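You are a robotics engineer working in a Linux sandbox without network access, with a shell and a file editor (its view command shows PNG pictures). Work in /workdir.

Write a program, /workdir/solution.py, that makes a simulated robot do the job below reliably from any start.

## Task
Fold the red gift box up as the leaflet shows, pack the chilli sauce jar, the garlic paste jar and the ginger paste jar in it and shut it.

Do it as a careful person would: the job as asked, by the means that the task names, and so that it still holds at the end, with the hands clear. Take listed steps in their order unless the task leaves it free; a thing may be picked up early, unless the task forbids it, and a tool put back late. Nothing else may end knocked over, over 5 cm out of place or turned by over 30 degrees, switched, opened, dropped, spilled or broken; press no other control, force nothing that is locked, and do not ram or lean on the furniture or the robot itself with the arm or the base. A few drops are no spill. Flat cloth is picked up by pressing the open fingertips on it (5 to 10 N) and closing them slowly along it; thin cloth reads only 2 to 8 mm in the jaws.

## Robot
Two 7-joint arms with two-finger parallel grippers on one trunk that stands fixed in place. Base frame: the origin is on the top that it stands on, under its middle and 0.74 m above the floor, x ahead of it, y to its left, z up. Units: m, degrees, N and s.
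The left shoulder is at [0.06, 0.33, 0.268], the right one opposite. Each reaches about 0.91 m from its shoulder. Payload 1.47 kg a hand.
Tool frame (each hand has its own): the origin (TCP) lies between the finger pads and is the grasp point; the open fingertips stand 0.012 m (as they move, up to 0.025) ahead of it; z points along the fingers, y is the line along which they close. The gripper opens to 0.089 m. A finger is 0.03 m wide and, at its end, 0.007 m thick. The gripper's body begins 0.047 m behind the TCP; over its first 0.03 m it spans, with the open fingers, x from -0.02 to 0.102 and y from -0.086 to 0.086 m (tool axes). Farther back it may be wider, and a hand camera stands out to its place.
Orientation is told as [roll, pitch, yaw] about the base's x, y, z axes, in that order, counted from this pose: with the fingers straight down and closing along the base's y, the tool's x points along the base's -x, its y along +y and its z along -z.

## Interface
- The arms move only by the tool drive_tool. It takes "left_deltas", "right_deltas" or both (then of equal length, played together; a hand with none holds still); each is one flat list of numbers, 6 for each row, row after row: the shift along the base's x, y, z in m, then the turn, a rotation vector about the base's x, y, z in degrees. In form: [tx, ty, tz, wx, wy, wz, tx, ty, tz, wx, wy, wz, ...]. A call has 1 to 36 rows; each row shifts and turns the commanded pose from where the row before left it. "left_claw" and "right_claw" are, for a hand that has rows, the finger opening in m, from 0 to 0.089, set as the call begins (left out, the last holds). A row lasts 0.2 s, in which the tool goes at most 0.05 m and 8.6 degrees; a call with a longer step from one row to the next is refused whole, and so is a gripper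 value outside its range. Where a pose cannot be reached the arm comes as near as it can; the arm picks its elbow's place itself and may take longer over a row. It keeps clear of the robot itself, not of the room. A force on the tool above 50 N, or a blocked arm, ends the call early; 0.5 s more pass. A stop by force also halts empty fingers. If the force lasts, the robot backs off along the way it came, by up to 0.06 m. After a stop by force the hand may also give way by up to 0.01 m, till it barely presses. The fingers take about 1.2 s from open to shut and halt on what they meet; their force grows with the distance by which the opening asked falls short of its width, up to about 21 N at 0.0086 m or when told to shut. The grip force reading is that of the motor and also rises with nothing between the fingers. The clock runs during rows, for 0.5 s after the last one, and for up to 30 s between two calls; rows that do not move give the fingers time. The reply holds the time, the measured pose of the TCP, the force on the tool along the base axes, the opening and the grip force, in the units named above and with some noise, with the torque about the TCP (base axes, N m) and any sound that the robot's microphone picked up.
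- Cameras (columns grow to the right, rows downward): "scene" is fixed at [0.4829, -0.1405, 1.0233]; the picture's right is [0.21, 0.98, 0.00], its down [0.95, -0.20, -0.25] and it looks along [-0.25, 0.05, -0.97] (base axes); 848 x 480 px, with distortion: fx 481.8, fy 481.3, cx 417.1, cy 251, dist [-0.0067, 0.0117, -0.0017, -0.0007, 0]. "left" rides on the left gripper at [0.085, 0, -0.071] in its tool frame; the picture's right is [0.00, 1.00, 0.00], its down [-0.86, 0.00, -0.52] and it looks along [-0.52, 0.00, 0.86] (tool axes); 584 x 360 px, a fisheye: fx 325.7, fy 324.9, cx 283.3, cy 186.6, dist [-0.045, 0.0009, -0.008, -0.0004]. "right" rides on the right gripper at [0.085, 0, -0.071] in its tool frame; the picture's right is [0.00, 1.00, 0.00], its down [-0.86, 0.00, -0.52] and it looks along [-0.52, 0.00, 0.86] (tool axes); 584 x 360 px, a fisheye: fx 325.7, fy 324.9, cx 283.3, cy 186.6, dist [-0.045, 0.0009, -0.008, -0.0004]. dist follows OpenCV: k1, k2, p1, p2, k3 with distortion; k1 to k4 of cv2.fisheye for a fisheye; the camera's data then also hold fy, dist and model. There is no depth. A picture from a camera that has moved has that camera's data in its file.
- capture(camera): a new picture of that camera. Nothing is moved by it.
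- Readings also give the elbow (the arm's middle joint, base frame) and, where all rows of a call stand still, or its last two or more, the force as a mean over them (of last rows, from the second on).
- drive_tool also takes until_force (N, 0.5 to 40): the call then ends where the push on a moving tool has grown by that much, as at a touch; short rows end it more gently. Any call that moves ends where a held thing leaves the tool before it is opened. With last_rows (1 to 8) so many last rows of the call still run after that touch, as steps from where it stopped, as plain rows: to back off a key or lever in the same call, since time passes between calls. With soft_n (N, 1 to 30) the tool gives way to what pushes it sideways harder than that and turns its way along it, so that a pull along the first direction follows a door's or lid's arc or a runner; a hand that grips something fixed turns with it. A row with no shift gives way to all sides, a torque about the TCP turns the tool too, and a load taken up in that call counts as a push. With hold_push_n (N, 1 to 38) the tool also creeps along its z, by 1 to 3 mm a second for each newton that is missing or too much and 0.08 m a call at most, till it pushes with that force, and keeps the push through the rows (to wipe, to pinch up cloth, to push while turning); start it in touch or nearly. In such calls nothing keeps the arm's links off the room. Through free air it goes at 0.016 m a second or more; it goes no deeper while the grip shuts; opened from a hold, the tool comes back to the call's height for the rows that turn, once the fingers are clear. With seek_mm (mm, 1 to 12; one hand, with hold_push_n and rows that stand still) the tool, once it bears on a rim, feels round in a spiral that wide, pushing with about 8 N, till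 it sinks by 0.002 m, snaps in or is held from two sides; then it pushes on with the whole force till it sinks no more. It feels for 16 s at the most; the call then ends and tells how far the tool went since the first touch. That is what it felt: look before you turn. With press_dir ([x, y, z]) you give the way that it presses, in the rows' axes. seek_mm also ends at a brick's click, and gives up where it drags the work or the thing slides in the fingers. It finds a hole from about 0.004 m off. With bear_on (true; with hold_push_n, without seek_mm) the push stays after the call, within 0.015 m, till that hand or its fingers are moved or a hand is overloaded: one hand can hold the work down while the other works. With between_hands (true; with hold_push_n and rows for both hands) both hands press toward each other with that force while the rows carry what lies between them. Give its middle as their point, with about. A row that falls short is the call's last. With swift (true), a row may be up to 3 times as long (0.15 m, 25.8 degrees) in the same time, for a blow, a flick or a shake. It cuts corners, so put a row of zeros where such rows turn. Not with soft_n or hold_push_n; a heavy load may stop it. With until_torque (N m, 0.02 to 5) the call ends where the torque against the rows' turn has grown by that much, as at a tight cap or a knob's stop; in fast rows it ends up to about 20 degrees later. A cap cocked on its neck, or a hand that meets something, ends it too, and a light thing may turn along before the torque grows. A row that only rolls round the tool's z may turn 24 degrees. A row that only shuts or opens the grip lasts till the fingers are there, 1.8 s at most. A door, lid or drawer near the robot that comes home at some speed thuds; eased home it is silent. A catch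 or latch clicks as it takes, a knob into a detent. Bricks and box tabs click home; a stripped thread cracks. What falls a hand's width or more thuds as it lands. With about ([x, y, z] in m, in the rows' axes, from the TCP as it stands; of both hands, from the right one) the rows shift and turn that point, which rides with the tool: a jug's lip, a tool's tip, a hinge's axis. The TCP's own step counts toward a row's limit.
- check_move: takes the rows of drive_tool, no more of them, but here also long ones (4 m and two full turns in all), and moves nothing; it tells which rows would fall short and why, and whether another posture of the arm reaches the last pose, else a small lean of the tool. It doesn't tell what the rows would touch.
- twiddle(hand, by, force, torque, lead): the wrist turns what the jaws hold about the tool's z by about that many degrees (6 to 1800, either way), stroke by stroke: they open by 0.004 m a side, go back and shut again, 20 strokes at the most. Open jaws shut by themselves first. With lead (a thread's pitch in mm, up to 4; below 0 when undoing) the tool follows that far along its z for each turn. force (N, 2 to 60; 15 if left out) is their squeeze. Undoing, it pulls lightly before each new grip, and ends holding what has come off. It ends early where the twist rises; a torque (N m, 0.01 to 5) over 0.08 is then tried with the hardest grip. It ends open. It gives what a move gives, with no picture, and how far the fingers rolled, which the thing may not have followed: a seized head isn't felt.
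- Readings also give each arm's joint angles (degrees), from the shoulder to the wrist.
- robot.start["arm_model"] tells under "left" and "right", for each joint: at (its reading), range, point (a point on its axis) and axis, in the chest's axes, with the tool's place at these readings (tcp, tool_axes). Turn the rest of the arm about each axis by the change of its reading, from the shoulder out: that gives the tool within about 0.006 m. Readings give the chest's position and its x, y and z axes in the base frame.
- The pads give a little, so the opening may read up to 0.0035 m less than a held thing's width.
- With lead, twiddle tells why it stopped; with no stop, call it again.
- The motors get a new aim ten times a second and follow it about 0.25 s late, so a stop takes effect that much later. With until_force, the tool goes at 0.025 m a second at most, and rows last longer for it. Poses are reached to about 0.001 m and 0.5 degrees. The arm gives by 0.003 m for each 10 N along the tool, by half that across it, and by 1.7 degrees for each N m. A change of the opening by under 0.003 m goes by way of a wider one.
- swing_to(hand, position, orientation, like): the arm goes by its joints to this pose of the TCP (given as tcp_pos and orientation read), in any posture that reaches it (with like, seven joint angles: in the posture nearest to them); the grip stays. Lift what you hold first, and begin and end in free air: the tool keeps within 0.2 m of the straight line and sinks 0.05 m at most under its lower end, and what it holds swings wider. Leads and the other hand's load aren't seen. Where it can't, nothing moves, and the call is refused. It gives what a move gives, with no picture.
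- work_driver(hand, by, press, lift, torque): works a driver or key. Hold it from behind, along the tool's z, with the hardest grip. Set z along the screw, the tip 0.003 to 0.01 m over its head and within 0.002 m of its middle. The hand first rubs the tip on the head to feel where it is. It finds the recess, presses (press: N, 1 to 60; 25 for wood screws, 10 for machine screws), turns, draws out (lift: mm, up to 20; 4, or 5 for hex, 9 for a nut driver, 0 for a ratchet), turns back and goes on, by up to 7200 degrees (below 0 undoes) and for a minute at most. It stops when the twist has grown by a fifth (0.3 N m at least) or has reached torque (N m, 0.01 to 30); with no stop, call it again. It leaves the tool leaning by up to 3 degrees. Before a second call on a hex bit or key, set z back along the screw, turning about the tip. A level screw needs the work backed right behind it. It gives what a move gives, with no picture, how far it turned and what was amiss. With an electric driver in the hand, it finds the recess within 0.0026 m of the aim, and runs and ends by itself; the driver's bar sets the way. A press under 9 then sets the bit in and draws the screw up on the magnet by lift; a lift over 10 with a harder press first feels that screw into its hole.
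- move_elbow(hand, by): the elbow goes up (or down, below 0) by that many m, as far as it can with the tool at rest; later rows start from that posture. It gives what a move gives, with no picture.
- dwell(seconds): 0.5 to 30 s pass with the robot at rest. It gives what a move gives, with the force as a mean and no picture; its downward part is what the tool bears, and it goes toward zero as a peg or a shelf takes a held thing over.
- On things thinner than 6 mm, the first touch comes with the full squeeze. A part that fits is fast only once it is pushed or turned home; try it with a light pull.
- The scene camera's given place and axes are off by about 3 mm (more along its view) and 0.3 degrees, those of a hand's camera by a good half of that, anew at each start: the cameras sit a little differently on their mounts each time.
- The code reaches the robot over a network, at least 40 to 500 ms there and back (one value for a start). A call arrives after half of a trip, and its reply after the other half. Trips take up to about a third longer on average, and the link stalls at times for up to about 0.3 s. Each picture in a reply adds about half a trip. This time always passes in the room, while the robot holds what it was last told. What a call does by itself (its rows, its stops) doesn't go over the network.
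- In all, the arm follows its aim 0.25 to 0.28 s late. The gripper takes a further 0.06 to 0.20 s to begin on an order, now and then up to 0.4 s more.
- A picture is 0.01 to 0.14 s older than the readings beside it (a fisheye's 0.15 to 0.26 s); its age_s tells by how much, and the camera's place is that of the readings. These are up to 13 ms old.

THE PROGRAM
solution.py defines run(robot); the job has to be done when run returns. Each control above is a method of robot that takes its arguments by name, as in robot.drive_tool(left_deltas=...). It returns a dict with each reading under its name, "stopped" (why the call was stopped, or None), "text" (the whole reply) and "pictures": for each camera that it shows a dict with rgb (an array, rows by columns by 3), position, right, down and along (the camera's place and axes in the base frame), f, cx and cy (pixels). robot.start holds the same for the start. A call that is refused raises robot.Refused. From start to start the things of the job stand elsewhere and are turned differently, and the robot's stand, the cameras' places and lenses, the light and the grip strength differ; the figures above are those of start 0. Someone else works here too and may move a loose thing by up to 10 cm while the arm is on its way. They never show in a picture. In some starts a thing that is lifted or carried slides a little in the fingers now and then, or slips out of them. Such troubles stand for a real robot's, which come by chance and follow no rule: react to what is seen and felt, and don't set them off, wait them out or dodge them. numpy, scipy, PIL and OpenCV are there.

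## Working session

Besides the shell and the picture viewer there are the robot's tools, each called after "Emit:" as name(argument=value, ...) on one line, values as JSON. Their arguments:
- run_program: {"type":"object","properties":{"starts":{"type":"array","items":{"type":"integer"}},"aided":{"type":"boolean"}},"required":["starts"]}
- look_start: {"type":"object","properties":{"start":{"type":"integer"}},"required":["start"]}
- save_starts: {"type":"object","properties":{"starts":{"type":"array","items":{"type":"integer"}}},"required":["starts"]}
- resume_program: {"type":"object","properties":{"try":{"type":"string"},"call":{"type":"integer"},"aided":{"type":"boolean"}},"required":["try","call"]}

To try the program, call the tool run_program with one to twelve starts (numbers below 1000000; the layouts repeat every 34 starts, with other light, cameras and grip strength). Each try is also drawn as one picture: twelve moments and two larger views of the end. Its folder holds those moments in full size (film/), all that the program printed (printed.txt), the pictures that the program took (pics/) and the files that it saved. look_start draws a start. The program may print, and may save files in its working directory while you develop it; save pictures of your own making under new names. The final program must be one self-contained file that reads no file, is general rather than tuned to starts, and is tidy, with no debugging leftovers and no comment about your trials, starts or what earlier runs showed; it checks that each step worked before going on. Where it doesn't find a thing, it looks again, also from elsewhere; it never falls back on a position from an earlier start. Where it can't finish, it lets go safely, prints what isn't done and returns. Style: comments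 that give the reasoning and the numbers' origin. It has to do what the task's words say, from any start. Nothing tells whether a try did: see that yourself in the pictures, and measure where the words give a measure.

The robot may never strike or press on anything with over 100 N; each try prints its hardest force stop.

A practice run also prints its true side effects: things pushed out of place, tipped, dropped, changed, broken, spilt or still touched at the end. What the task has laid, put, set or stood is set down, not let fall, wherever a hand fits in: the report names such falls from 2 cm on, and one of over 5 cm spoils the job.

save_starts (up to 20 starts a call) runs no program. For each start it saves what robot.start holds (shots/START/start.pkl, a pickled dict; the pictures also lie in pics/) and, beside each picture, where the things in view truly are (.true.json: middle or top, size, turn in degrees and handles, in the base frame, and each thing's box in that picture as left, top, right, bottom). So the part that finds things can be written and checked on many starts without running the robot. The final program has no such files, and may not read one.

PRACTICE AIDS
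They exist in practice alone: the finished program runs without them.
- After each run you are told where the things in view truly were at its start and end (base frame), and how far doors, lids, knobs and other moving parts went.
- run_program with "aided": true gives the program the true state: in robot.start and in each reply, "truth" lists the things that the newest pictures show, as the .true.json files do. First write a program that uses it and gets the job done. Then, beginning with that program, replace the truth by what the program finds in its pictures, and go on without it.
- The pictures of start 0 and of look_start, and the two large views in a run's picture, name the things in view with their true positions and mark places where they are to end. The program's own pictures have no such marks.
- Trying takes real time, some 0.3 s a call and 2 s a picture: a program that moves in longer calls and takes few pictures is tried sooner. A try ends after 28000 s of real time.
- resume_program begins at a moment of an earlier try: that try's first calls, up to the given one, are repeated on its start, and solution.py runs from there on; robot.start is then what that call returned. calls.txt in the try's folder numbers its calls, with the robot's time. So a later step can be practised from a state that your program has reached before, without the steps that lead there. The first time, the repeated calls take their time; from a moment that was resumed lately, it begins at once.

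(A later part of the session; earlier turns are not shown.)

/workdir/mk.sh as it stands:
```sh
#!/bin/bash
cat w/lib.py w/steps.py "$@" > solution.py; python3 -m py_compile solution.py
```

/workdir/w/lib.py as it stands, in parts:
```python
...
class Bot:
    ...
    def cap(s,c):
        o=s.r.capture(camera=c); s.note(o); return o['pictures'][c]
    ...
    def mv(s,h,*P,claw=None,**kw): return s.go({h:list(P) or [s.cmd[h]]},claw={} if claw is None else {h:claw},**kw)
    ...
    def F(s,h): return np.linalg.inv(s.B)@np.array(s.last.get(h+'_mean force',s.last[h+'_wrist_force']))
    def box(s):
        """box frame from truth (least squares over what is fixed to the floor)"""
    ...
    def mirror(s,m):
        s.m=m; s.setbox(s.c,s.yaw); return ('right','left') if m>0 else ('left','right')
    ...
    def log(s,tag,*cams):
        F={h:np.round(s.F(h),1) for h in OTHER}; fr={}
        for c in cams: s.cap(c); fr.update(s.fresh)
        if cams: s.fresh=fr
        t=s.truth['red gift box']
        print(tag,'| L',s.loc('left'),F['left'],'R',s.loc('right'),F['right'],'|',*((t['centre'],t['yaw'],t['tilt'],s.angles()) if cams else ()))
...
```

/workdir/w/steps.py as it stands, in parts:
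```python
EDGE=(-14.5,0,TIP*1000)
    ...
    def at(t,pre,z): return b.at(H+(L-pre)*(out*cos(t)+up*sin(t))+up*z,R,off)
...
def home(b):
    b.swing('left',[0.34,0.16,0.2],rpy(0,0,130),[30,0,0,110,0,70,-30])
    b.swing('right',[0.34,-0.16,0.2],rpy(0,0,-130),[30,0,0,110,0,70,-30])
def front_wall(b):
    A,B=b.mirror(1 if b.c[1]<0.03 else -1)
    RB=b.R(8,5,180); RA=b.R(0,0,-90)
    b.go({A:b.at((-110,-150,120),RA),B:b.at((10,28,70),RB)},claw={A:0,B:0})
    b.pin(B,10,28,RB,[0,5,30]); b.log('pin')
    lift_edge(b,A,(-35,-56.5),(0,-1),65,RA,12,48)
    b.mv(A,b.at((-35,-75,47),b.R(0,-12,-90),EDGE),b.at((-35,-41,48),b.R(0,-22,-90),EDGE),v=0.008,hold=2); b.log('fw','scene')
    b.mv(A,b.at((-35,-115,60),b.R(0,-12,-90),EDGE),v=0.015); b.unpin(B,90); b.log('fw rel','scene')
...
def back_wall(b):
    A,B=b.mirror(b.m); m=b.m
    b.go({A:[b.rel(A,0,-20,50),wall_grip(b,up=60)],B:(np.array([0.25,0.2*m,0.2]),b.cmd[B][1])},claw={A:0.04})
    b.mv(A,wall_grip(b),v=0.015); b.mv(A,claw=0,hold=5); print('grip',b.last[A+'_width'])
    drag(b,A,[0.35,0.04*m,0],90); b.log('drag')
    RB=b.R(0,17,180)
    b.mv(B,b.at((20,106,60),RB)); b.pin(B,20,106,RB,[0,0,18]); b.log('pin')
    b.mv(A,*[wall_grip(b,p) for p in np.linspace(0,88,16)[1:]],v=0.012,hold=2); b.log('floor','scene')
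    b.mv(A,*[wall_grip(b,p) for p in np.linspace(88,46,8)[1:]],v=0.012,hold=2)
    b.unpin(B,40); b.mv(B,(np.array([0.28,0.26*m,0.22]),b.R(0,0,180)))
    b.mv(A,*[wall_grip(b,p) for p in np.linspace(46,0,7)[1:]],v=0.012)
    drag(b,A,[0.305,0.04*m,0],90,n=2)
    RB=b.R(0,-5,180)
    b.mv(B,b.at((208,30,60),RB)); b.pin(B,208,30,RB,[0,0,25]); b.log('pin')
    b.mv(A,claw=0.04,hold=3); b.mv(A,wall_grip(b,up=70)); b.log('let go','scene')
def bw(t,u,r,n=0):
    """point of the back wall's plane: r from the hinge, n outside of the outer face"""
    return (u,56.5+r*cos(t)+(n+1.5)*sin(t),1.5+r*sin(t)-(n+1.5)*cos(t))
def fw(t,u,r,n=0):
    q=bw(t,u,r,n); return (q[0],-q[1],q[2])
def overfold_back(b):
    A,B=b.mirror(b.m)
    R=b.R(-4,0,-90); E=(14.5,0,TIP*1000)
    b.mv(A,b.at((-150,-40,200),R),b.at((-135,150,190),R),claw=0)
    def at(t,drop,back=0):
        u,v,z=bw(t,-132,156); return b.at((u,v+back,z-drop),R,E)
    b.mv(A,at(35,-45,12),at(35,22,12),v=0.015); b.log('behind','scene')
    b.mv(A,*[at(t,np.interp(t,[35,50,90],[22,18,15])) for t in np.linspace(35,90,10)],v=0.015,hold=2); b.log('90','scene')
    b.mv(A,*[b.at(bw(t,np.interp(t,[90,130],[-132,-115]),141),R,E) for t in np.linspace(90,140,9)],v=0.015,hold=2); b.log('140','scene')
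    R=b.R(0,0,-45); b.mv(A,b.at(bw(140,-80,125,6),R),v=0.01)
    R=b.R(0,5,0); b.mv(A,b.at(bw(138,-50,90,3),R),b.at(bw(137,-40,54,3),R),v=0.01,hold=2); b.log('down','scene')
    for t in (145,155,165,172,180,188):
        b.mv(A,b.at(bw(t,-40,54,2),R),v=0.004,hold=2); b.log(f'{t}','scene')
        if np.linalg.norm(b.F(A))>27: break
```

Emit:
run_program(starts=[7], aided=true)

```text
start 7: the program ran to its end; ended at 160 s after 84 calls; force stops 1, the hardest at 56 N; side effects: gift is still touched; gift right side is still touched; gift left side is still touched; gift left roll is still touched; gift left inner is still touched; picture: runs/026_start7/film.png
truly, at the start (base frame, m): red gift box middle [0.271, 0.104, 0.002], turned 108.0 degrees; chilli sauce jar middle [0.332, 0.442, 0.02], turned 41.0 degrees; red gift box inside top [0.267, 0.103, 0.003], turned 108.0 degrees; garlic paste jar middle [0.227, 0.437, 0.02], turned 171.0 degrees; ginger paste jar middle [0.085, -0.189, 0.02], turned -48.0 degrees; red gift box left front ear middle [0.392, 0.018, 0.002], turned to -0.0 degrees (shut 90.0, open 0.0); red gift box left wall top middle [0.323, -0.054, 0.002], turned to 0.0 degrees (shut 90.0, open 0.0); red gift box left outer wall middle [0.312, -0.02, 0.002], turned to -0.0 degrees (shut 90.0, open 0.0); red gift box left inner wall middle [0.335, -0.088, 0.002], turned to 0.0 degrees (shut 90.0, open 0.0); red gift box front wall middle [0.355, 0.132, 0.002], turned to 0.0 degrees (shut 90.0, open 0.0); red gift box left back ear middle [0.226, -0.037, 0.002], turned to 0.0 degrees (shut 90.0, open 0.0); red gift box right inner wall middle [0.207, 0.296, 0.002], turned to 0.0 degrees (shut 90.0, open 0.0); red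 gift box right front ear middle [0.316, 0.246, 0.002], turned to -0.0 degrees (shut 90.0, open 0.0); red gift box right wall top middle [0.218, 0.263, 0.002], turned to 0.0 degrees (shut 90.0, open 0.0); red gift box back wall middle [0.186, 0.076, 0.002], turned to -0.0 degrees (shut 90.0, open 0.0); red gift box right outer wall middle [0.23, 0.228, 0.002], turned to -0.0 degrees (shut 90.0, open 0.0)
truly, at the end (base frame, m): red gift box middle [0.33, -0.096, 0.002], turned 81.0 degrees; chilli sauce jar middle [0.332, 0.442, 0.02], turned 41.0 degrees; red gift box inside top [0.326, -0.096, 0.003], turned 81.0 degrees; garlic paste jar middle [0.227, 0.437, 0.02], turned 171.0 degrees; ginger paste jar middle [0.085, -0.189, 0.02], turned -48.0 degrees; red gift box left wall top middle [0.303, -0.261, 0.002], turned to -0.1 degrees (shut 90.0, open 0.0); red gift box right back ear middle [0.269, 0.035, 0.021], turned to 0.1 degrees (shut 90.0, open 0.0); red gift box left outer wall middle [0.309, -0.225, 0.002], turned to -0.0 degrees (shut 90.0, open 0.0); red gift box left inner wall middle [0.298, -0.296, 0.002], turned to 0.1 degrees (shut 90.0, open 0.0); red gift box left back ear middle [0.231, -0.202, 0.021], turned to 0.7 degrees (shut 90.0, open 0.0); red gift box right outer wall middle [0.351, 0.033, 0.002], turned to 0.1 degrees (shut 90.0, open 0.0); red gift box back wall middle [0.249, -0.083, 0.022], turned to 37.9 degrees (shut 90.0, open 0.0); red gift box right lid wing middle [0.241, 0.028, 0.098], turned to 29.1 degrees (shut 90.0, open 0.0); red gift box right wall top middle [0.357, 0.069, 0.002], turned to 0.0 degrees (shut 90.0, open 0.0); red gift box left front ear middle [0.394, -0.228, 0.015], turned to 1.1 degrees (shut 90.0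, open 0.0); red gift box right inner wall middle [0.362, 0.103, 0.002], turned to -0.1 degrees (shut 90.0, open 0.0)
truly, parts that move: red gift box left front ear turns from 90 (shut) to 0 (open) degrees: -0 at the start, -0 to 1.1 on the way, 1.1 at the end; red gift box left wall top turns from 90 (shut) to 0 (open) degrees: 0 at the start, -0.3 to 4.2 on the way, -0.1 at the end; red gift box left outer wall turns from 90 (shut) to 0 (open) degrees: -0 at the start, -6.8 to 2.6 on the way, -0 at the end; red gift box left inner wall turns from 90 (shut) to 0 (open) degrees: 0 at the start, 0 to 3.1 on the way, 0.1 at the end; red gift box front wall turns from 90 (shut) to 0 (open) degrees: 0 at the start, -5.5 to 109.3 on the way, 26.5 at the end; red gift box left back ear turns from 90 (shut) to 0 (open) degrees: 0 at the start, 0 to 1.5 on the way, 0.7 at the end; red gift box right inner wall turns from 90 (shut) to 0 (open) degrees: 0 at the start, -0.1 to 0 on the way, -0.1 at the end; red gift box right front ear turns from 90 (shut) to 0 (open) degrees: -0 at the start, -0 to -0 on the way, -0 at the end
=56
grip 0.0025
drag | L [-45.4 -66.6  27.4] [-1.8  1.5  5.5] R [156.3  96.7 174.7] [-0.1 -0.7 -0.1] |
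pin | L [-45.2 -66.9  27.5] [-1.1  1.1  5. ] R [ 21.1 105.8   3.2] [ 1.2  1.6 16.8] |
floor | L [-45.5  45.8 142. ] [-3.5 -2.5  4.4] R [ 21.  106.2   3.2] [ 0.6  1.5 15.5] | [0.296, -0.039, 0.058] 90.0 86 BW=86 FW=-6 LID=1
pin | L [-43.6 -67.3  27.6] [-0.2 -1.8  5.7] R [207.8  29.3   2.8] [ 2.  -0.8 20.2] |
let go | L [-43.3 -92.3  89.5] [-0.4  1.1 -0.3] R [207.8  29.5   2.8] [ 1.7 -0.4 20.8] | [0.304, -0.041, 0.002] 90.0 0 BW=34 FW=26 ROW=1 RWT=-1
behind | L [-130.9  212.1   68.2] [ 0.8  0.1 -0.6] R [207.8  29.5   2.8] [ 2.   0.4 20.9] | [0.304, -0.041, 0.002] 90.0 0 BW=34
90 | L [-130.7   73.   142.2] [-0.   1.3 -0.2] R [207.8  29.5   2.8] [ 1.4 -0.  20.6] | [0.305, -0.041, 0.002] 90.0 1 LID=5 RLW=7 ROW=1
140 | L [-116.   -37.    95.3] [-4.5  2.4  3.6] R [209.5  29.2   2.7] [ 6.4 -4.1 20.5] | [0.326, -0.047, 0.005] 84.0 2 LIW=3 LOW=-7 LWT=2 LID=55 RLW=57 ROW=2 TF=4
STOP stopped in row 2 (left hand): the force on the tool passed its limit at 56 N (the readings are from after the stop); the commanded pose is now the measured one
down | L [-90.3 -52.7 101.8] [-5.9 -2.2  2.1] R [210.8  29.4   3. ] [ 3.2 -0.1  1.9] | [0.345, -0.064, 0.005] 77.0 2 LBE=1 LOW=2 LID=73 RLW=28 ROW=-1 TF=2
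SHORT left [-0.0034 -0.0001 -0.0031] [45.0, 4.2, 12.0, 145.6, -13.8, 28.1, -21.3] so far: 1, the hardest at 56 N
145 | L [-40.2  17.2  32.2] [ 0.1 -0.  -0. ] R [210.2  29.4   3.1] [ 0.1 -0.6  2.9] | [0.33, -0.096, 0.002] 81.0 0 BW=38 LBE=1 LFE=1 LID=40 RLW=29
155 | L [-39.2  11.2  25.8] [ 0.2  0.1 -0.4] R [210.2  29.4   3.1] [-0.1 -0.2  2.5] | [0.33, -0.096, 0.002] 81.0 0 BW=38 LBE=1 LFE=1 LID=40 RLW=29
SHORT left [-0.0036 -0.0012 -0.0024] [44.5, 7.9, 11.0, 144.6, -16.4, 25.6, -20.7] so far: 1, the hardest at 56 N
165 | L [-39.1   8.4  16.5] [-0.1 -0.2  0.3] R [210.2  29.4   3.1] [-0.1 -0.4  2.9] | [0.33, -0.096, 0.002] 81.0 0 BW=38 LBE=1 LFE=1 LID=40 RLW=29
SHORT left [-0.004   0.0001 -0.0031] [44.5, 9.1, 10.6, 144.6, -17.5, 24.4, -20.1] so far: 1, the hardest at 56 N
172 | L [-40.4   7.    9.4] [0.1 0.4 0.2] R [210.2  29.4   3.1] [-0.2 -0.2  2.8] | [0.33, -0.096, 0.002] 81.0 0 BW=38 LBE=1 LFE=1 RLW=29
180 | L [-38.5   6.    3.4] [-2.8  1.8  6.2] R [210.2  29.4   3.1] [-0.2 -0.4  3. ] | [0.33, -0.096, 0.002] 81.0 0 BW=38 LBE=1 LFE=1 RLW=29
188 | L [-38.2   5.7   3.1] [-9.1  7.4 25.7] R [210.4  29.5   3.1] [ 0.1 -0.4  2.8] | [0.33, -0.096, 0.002] 81.0 0 BW=38 LBE=1 LFE=1 RLW=29
```

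```bash
cd /workdir; grep -n capture runs/026_start7/calls.txt | tr '\n' ';'; ls runs/026_start7/pics | tr '\n' ' '; cat > w/sheet.py <<'E'
import sys,cv2,numpy as np,glob
# sheet.py run [prefix ...] -> w/v.png
run=glob.glob(f'/workdir/runs/{sys.argv[1]}*')[0]
fs=sorted(glob.glob(run+'/pics/*.png'))
if len(sys.argv)>2:
    fs=fs[int(sys.argv[2]):] if sys.argv[2].startswith('-') else [f for f in fs if any(f.split('/')[-1].startswith(p) for p in sys.argv[2:])]
ims=[]
for f in fs:
    im=cv2.resize(cv2.imread(f),(636,370)); cv2.putText(im,f.split('/')[-1][:-4],(4,18),0,0.6,(0,255,0),2); ims.append(im)
n=2 if len(ims)<=4 else 3
if len(ims)==1: n=1
while len(ims)%n: ims.append(ims[0]*0)
cv2.imwrite('/workdir/w/v.png',np.vstack([np.hstack(ims[i:i+n]) for i in range(0,len(ims),n)]))
E
python3 w/sheet.py 026 063 066 068 071 070 069 067 065 064 062 061
```

```text
1:1 0.2 s capture;25:25 44.3 s capture;28:28 48.3 s capture;44:44 84.8 s capture;62:62 117.7 s capture;65:65 126.3 s capture;67:67 131.9 s capture;69:69 137.0 s capture;72:72 140.9 s capture;74:74 148.3 s capture;76:76 150.6 s capture;78:78 152.9 s capture;80:80 155.1 s capture;82:82 157.2 s capture;84:84 159.3 s capture;000_left.json 000_left.png 000_right.json 000_right.png 000_scene.json 000_scene.png 001_scene.json 001_scene.png 031_scene.json 031_scene.png 034_scene.json 034_scene.png 055_scene.json 055_scene.png 078_scene.json 078_scene.png 082_scene.json 082_scene.png 084_scene.json 084_scene.png 086_scene.json 086_scene.png 089_scene.json 089_scene.png 091_scene.json 091_scene.png 093_scene.json 093_scene.png 095_scene.json 095_scene.png 097_scene.json 097_scene.png 099_scene.json 099_scene.png 101_scene.json 101_scene.png Traceback (most recent call last):
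  File "/workdir/w/sheet.py", line 13, in <module>
    cv2.imwrite('/workdir/w/v.png',np.vstack([np.hstack(ims[i:i+n]) for i in range(0,len(ims),n)]))
                                   ~~~~~~~~~^^^^^^^^^^^^^^^^^^^^^^^^^^^^^^^^^^^^^^^^^^^^^^^^^^^^^^
    return _nx.concatenate(arrs, 0, dtype=dtype, casting=casting)
           ~~~~~~~~~~~~~~~^^^^^^^^^^^^^^^^^^^^^^^^^^^^^^^^^^^^^^^
ValueError: need at least one array to concatenate
```

View /workdir/w/v.png

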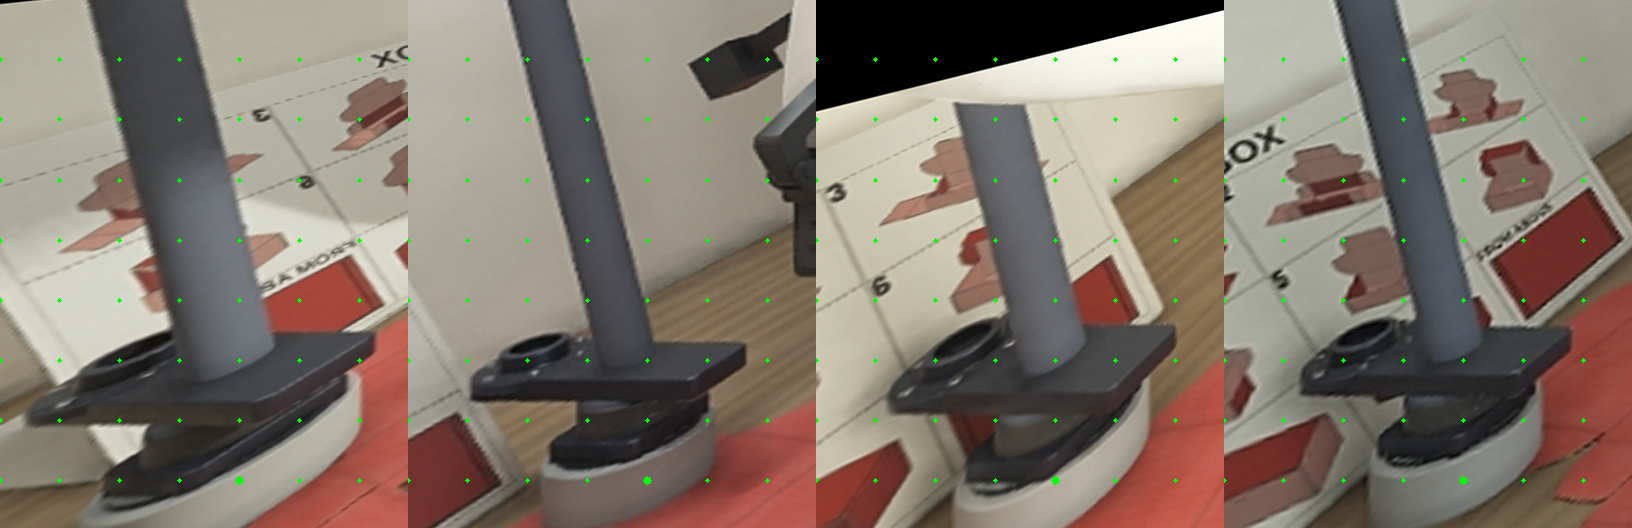

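```bash
cd /workdir; python3 w/sheet.py 026 082 084 086 089
```

```text
(no output)
```

View /workdir/w/v.png

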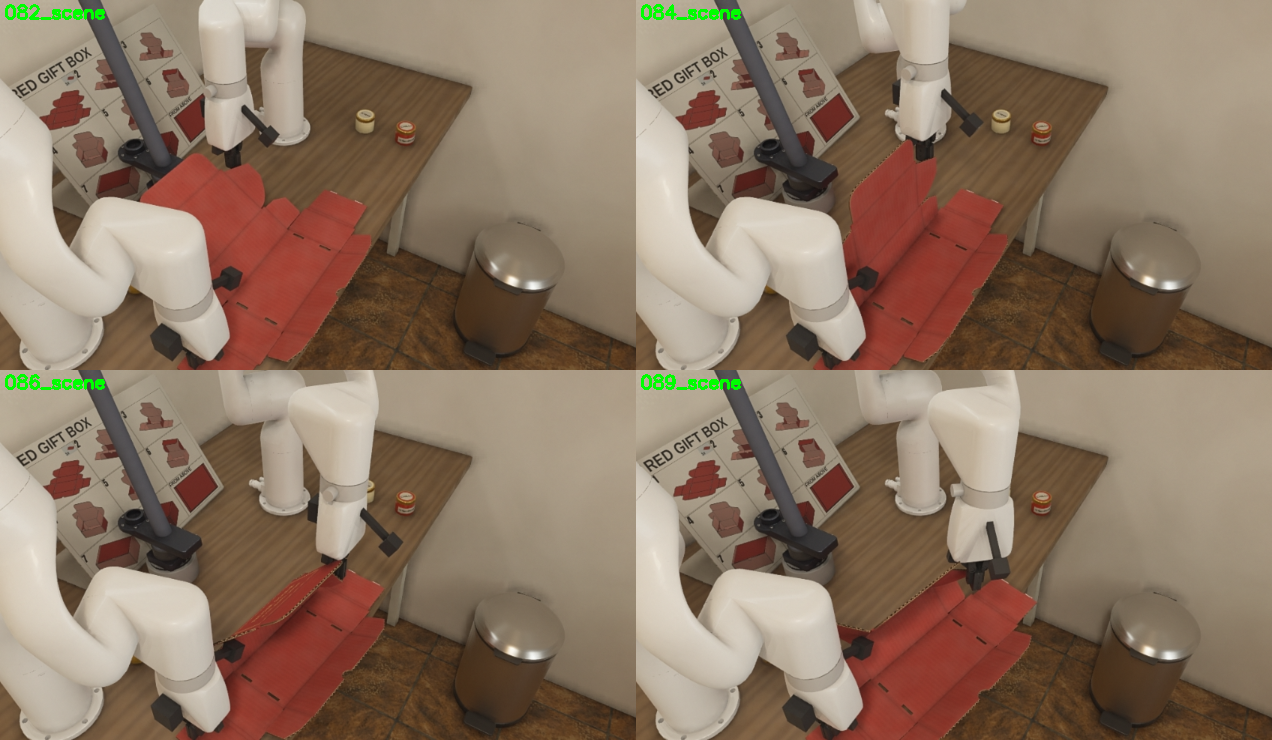

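```bash
cd /workdir; python3 - <<'E'
s=open('w/steps.py').read()
s=s.replace("b.mv(B,(np.array([0.28,0.26*m,0.22]),b.R(0,0,180)))","b.mv(B,(np.array([0.28,0.26*m,0.22]),b.R(0,0,-90)))")
s=s.replace("RB=b.R(0,-5,180)","RB=b.R(5,-5,-90)")
s+='''def front_over(b):
    A,B=b.mirror(b.m)
    R=b.R(0,-10,-90)
    b.mv(A,b.at((-40,-135,120),R),b.at((-40,-135,15),R))
    b.mv(A,b.at((-40,-105,22),R,EDGE),b.at((-40,-75,42),R,EDGE),b.at(fw(100,-40,54),R,EDGE),*[b.at(fw(t,-40,54),R,EDGE) for t in (115,130)],v=0.012,hold=2); b.log('130','scene')
    for t in (145,155,165,172,180,188):
        b.mv(A,b.at(fw(t,-40,54),R,EDGE),v=0.004,hold=2); b.log(f'{t}','scene')
        if np.linalg.norm(b.F(A))>27: break
    b.mv(A,*[b.at(fw(t,-40,54),R,EDGE) for t in (150,130,110,90,70)],b.at((-40,-120,120),R),v=0.012); b.log('rel','scene',A)
'''
s=s.replace('''        if np.linalg.norm(b.F(A))>27: break
def front_over''','''        if np.linalg.norm(b.F(A))>27: break
    b.mv(A,b.at(bw(150,-40,54,3),R),b.at(bw(138,-50,90,5),R),b.at(bw(138,-80,125,6),b.R(0,0,-45)),b.at(bw(138,-120,141,3),b.R(-4,0,-90),E),v=0.01)
    R=b.R(-4,0,-90)
    b.mv(A,*[b.at(bw(t,-132,141),R,E) for t in np.linspace(130,70,7)],b.at(bw(70,-185,141),R,E),b.at((-190,-100,170),R),v=0.015); b.log('rel','scene',A)
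def front_over''')
open('w/steps.py','w').write(s)
E
cat > w/e9.py <<'E'
def run(robot):
    b=Bot(robot); b.cap('scene'); print(b.box())
    home(b); front_wall(b); b.box(); back_wall(b); overfold_back(b); front_over(b)
E
./mk.sh w/e9.py
```

```text
(no output)
```

Emit:
run_program(starts=[7], aided=true)

```text
start 7: the program ran to its end; ended at 191 s after 100 calls; force stops 1, the hardest at 50 N; side effects: gift left inner is still touched; picture: runs/027_start7/film.png
truly, at the start (base frame, m): red gift box middle [0.271, 0.104, 0.002], turned 108.0 degrees; chilli sauce jar middle [0.332, 0.442, 0.02], turned 41.0 degrees; red gift box inside top [0.267, 0.103, 0.003], turned 108.0 degrees; garlic paste jar middle [0.227, 0.437, 0.02], turned 171.0 degrees; ginger paste jar middle [0.085, -0.189, 0.02], turned -48.0 degrees; red gift box left front ear middle [0.392, 0.018, 0.002], turned to -0.0 degrees (shut 90.0, open 0.0); red gift box left wall top middle [0.323, -0.054, 0.002], turned to 0.0 degrees (shut 90.0, open 0.0); red gift box left outer wall middle [0.312, -0.02, 0.002], turned to -0.0 degrees (shut 90.0, open 0.0); red gift box left inner wall middle [0.335, -0.088, 0.002], turned to 0.0 degrees (shut 90.0, open 0.0); red gift box front wall middle [0.355, 0.132, 0.002], turned to 0.0 degrees (shut 90.0, open 0.0); red gift box left back ear middle [0.226, -0.037, 0.002], turned to 0.0 degrees (shut 90.0, open 0.0); red gift box right inner wall middle [0.207, 0.296, 0.002], turned to 0.0 degrees (shut 90.0, open 0.0); red gift box right front ear middle [0.316, 0.246, 0.002], turned to -0.0 degrees (shut 90.0, open 0.0); red gift box right wall top middle [0.218, 0.263, 0.002], turned to 0.0 degrees (shut 90.0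, open 0.0); red gift box back wall middle [0.186, 0.076, 0.002], turned to -0.0 degrees (shut 90.0, open 0.0); red gift box right outer wall middle [0.23, 0.228, 0.002], turned to -0.0 degrees (shut 90.0, open 0.0)
truly, at the end (base frame, m): red gift box middle [0.251, -0.043, 0.002], turned 105.0 degrees; chilli sauce jar middle [0.332, 0.442, 0.02], turned 41.0 degrees; red gift box inside top [0.247, -0.044, 0.003], turned 105.0 degrees; garlic paste jar middle [0.227, 0.437, 0.02], turned 171.0 degrees; red gift box left inner wall middle [0.303, -0.239, 0.002], turned to 0.3 degrees (shut 90.0, open 0.0); red gift box left wall top middle [0.294, -0.205, 0.002], turned to -0.3 degrees (shut 90.0, open 0.0); red gift box left outer wall middle [0.285, -0.17, 0.002], turned to -0.0 degrees (shut 90.0, open 0.0); red gift box left back ear middle [0.218, -0.175, 0.032], turned to -13.8 degrees (shut 90.0, open 0.0); red gift box left lid wing middle [0.215, -0.168, 0.121], turned to 0.3 degrees (shut 90.0, open 0.0); red gift box left front ear middle [0.361, -0.138, 0.019], turned to -0.0 degrees (shut 90.0, open 0.0); red gift box front wall middle [0.332, -0.022, 0.019], turned to 33.8 degrees (shut 90.0, open 0.0); red gift box right front ear middle [0.301, 0.094, 0.019], turned to -0.0 degrees (shut 90.0, open 0.0); red gift box back wall middle [0.194, -0.058, 0.034], turned to 84.3 degrees (shut 90.0, open 0.0); red gift box lid middle [0.186, -0.06, 0.121], turned to 1.1 degrees (shut 90.0, open 0.0); red gift box tuck flap middle [0.18, -0.062, 0.204], turned to -0.0 degrees (shut 90.0, open 0.0); red gift box right outer wall middle [0.218, 0.084, 0.002], turned to 0.1 degrees (shut 90.0, open 0.0)
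truly, parts that move: red gift box left front ear turns from 90 (shut) to 0 (open) degrees: -0 at the start, -0 to -0 on the way, -0 at the end; red gift box left wall top turns from 90 (shut) to 0 (open) degrees: 0 at the start, -0.3 to 0.5 on the way, -0.3 at the end; red gift box left outer wall turns from 90 (shut) to 0 (open) degrees: -0 at the start, -0.2 to 0.4 on the way, -0 at the end; red gift box left inner wall turns from 90 (shut) to 0 (open) degrees: 0 at the start, 0 to 0.6 on the way, 0.3 at the end; red gift box front wall turns from 90 (shut) to 0 (open) degrees: 0 at the start, -5.1 to 109.2 on the way, 33.8 at the end; red gift box left back ear turns from 90 (shut) to 0 (open) degrees: 0 at the start, -30.5 to 0.1 on the way, -13.8 at the end; red gift box right inner wall turns from 90 (shut) to 0 (open) degrees: 0 at the start, 0 to 0.1 on the way, 0 at the end; red gift box right front ear turns from 90 (shut) to 0 (open) degrees: -0 at the start, -0 to -0 on the way, -0 at the end
27.4] [-0.3 -1.9  5.4] R [207.9  29.5   3.4] [ 3.   1.  23.5] |
let go | L [-42.6 -91.8  89.3] [ 0.4  0.2 -0.2] R [207.8  29.5   3.4] [ 2.4  0.8 22.6] | [0.305, -0.041, 0.002] 90.0 0 BW=34 FW=27
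behind | L [-131.   211.9   68.4] [-0.2  1.1  0.5] R [207.8  29.5   3.4] [ 2.6  0.2 24.2] | [0.305, -0.041, 0.002] 90.0 0 BW=34
90 | L [-130.4   73.5  142.2] [-0.7  0.7  0.3] R [207.8  29.5   3.4] [ 2.9  0.9 23.4] | [0.305, -0.041, 0.002] 90.0 0 LID=5 RLW=7
140 | L [-115.4  -36.2   94.1] [0.3 0.9 0.3] R [207.6  29.5   3.4] [ 2.9  0.9 23.5] | [0.305, -0.041, 0.002] 90.0 0 LBE=-1 LID=7 RBE=-1 RLW=6
down | L [-39.2  21.6  41.6] [0.2 0.8 2.2] R [207.6  29.5   3.4] [ 2.7  1.  23.4] | [0.305, -0.041, 0.002] 90.0 0 BW=136 FW=27 LBE=-3 LID=2 RBE=-3 RLW=2
145 | L [-38.4  16.   38.2] [-0.2  5.   7.2] R [207.5  29.4   3.4] [ 2.5  0.7 23.2] | [0.306, -0.041, 0.002] 90.0 0 BW=141 FW=27 LBE=-9 LID=1 RBE=-9 RLW=2
155 | L [-37.6   9.2  34.1] [-1.6  5.1 11.2] R [207.8  29.2   3.4] [ 3.1  0.1 23.2] | [0.31, -0.041, 0.002] 89.0 0 BW=145 FW=27 LBE=-18 LID=1 RBE=-18 RLW=2
165 | L [-37.2   6.1  29.7] [-7.6  7.8 25.1] R [207.8  29.2   3.4] [ 3.   0.3 22.8] | [0.31, -0.041, 0.002] 89.0 0 BW=150 FW=27 LBE=-30 LID=1 RBE=-30 RLW=2
rel | L [-188.6  -95.8  170.3] [ 0.3 -0.5 -0.3] R [207.6  29.2   3.4] [ 3.8  1.  23.4] | [0.31, -0.041, 0.002] 89.0 0 BW=87 LBE=-14 RLW=2
130 | L [-41.3 -36.7  41.7] [-2.  -2.8  0.2] R [207.1  30.5   3.8] [-1.2  3.7 24.2] | [0.269, -0.041, 0.002] 100.0 0 BW=85 FW=81 LBE=-14 LID=1
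145 | L [-39.4 -27.2  32.7] [-1.7 -2.7  0.7] R [207.2  30.6   3.8] [-0.6  3.4 24.6] | [0.26, -0.042, 0.002] 102.0 0 BW=85 FW=80 LBE=-14 LID=1
155 | L [-39.1 -22.8  22.9] [-0.4 -2.8  1. ] R [207.2  30.6   3.8] [-0.9  3.7 24.1] | [0.257, -0.042, 0.002] 103.0 0 BW=85 FW=81 LBE=-14 LID=1
165 | L [-38.4 -18.1  14. ] [ 0.  -2.6  1.1] R [207.2  30.6   3.8] [-0.9  3.4 24.4] | [0.255, -0.043, 0.002] 104.0 0 BW=84 FW=81 LBE=-14 LID=1
172 | L [-39.3 -17.7   9.2] [ 0.6 -2.8  0.8] R [207.2  30.6   3.8] [-1.2  3.5 24.2] | [0.253, -0.043, 0.002] 104.0 0 BW=84 FW=79 LBE=-14 LID=1
180 | L [-39.3 -18.4   3.8] [-1.8 -3.3  5. ] R [207.1  30.6   3.8] [-1.   3.6 24.4] | [0.253, -0.043, 0.002] 104.0 0 BW=84 FW=77 LBE=-14 RBE=-14
188 | L [-39.1 -18.6   2.4] [-8.1  1.7 20.9] R [207.1  30.6   3.8] [-1.3  3.9 24.5] | [0.253, -0.043, 0.002] 104.0 0 BW=84 FW=78 LBE=-14 RBE=-14
rel | L [ -39.1 -119.   120.1] [0.7 0.3 0.8] R [207.1  30.6   3.8] [-2.3  3.9 24.3] | [0.251, -0.043, 0.002] 105.0 0 BW=84 FW=34 LBE=-14 LID=1
```

```bash
cd /workdir; head -14 runs/027_start7/printed.txt | cut -c1-260; head -14 runs/026_start7/printed.txt | cut -c1-200;  sed -n 1,30p runs/027_start7/calls.txt | tr '\n' ';'; grep -n capture runs/027_start7/calls.txt | cut -d: -f1 | tr '\n' ' '
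```

```text
(array([0.271, 0.104, 0.   ]), np.float64(108.3317122547148))
STOP stopped in row 3 (right hand): the force on the tool passed its limit at 50 N (the readings are from after the stop); the commanded pose is now the measured one
pin | L [-110.2 -150.6  121.1] [ 0.   0.2 -0.1] R [ 9.5 26.1  4.4] [ 3.5  7.6 29.1] |
edge 4 5.3 -2.8 [ -34.7 -123.4    0.5] [ -3.  -13.8   0.8]
 lift 16.0 12.3
 lift 32.0 11.8
 lift 48.0 13.9
fw | L [-35.  -56.3  44.4] [-1.3 -1.9  7.2] R [ 9.4 26.3  4.4] [ 2.9  5.9 27.8] | [0.272, 0.106, 0.002] 108.0 0 FW=109
fw rel | L [ -35.  -127.4   57. ] [-0.1 -0.1  0.6] R [21.8 36.  91.3] [ 0.1 -0.3  0.2] | [0.272, 0.105, 0.002] 108.0 0 FW=57
grip 0.0029
drag | L [-44.2 -66.8  27.4] [-1.3  2.4  6.2] R [156.1  97.  174. ] [ 0.2 -0.3  0.1] |
pin | L [-44.  -67.1  27.4] [-0.7  0.9  4.5] R [ 19.7 105.9   3.3] [-1.  -1.2 11.4] |
floor | L [-44.8  45.7 142. ] [-1.9 -2.9  4.5] R [ 19.7 106.6   3.3] [-1.   0.7 12.3] | [0.296, -0.039, 0.058] 90.0 86 BW=86 FW=-5 LID=1
pin | L [-43.1 -67.   27.4] [-0.3 -1.9  5.4] R [207.9  29.5   3.4] [ 3.   1.  23.5] |
(array([0.271, 0.104, 0.   ]), np.float64(108.3317122547148))
pin | L [-111.1 -150.8  120.8] [-0.3  0.2 -0.3] R [ 9.1 25.7  4.6] [ 4.1  6.4 30.8] |
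edge 4 5.6 -2.0 [ -35.3 -123.2    0.2] [ -3.6 -12.7  -0.1]
 lift 16.0 12.9
 lift 32.0 12.1
 lift 48.0 12.7
fw | L [-35.7 -56.4  44.2] [-0.8 -2.3  6.1] R [ 9.  25.7  4.6] [ 3.5  6.5 30.9] | [0.272, 0.106, 0.002] 108.0 0 FW=109
fw rel | L [ -35.5 -128.    57.7] [ 0.5 -0.  -0.4] R [22.2 34.  92.5] [ 0.2  0.5 -0.8] | [0.272, 0.105, 0.002] 108.0 0 FW=56
grip 0.0025
drag | L [-45.4 -66.6  27.4] [-1.8  1.5  5.5] R [156.3  96.7 174.7] [-0.1 -0.7 -0.1] |
pin | L [-45.2 -66.9  27.5] [-1.1  1.1  5. ] R [ 21.1 105.8   3.2] [ 1.2  1.6 16.8] |
floor | L [-45.5  45.8 142. ] [-3.5 -2.5  4.4] R [ 21.  106.2   3.2] [ 0.6  1.5 15.5] | [0.296, -0.039, 0.058] 90.0 86 BW=86 FW=-6 LID=1
pin | L [-43.6 -67.3  27.6] [-0.2 -1.8  5.7] R [207.8  29.3   2.8] [ 2.  -0.8 20.2] |
let go | L [-43.3 -92.3  89.5] [-0.4  1.1 -0.3] R [207.8  29.5   2.8] [ 1.7 -0.4 20.8] | [0.304, -0.041, 0.002] 90.0 0 BW=34 FW=26 ROW=1 RWT=-1
1 0.2 s capture;2 4.4 s swing_to;3 7.9 s swing_to;4 10.8 s drive_tool;5 12.0 s drive_tool;6 13.9 s drive_tool;7 15.3 s drive_tool;8 16.7 s drive_tool;9 18.2 s drive_tool;10 19.7 s drive_tool;11 21.1 s drive_tool;12 22.6 s drive_tool;13 24.0 s drive_tool;14 25.9 s drive_tool;15 27.6 s drive_tool;16 29.0 s drive_tool;17 30.5 s drive_tool;18 32.0 s drive_tool;19 33.5 s drive_tool;20 34.9 s drive_tool;21 37.0 s drive_tool;22 39.0 s drive_tool;23 41.1 s drive_tool;24 43.7 s drive_tool;25 44.0 s capture;26 46.0 s drive_tool;27 47.7 s drive_tool;28 48.0 s capture;29 53.6 s drive_tool;30 55.3 s drive_tool;1 25 28 44 62 65 67 69 72 74 76 78 81 82 85 87 89 91 93 95 97 99 100 
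```

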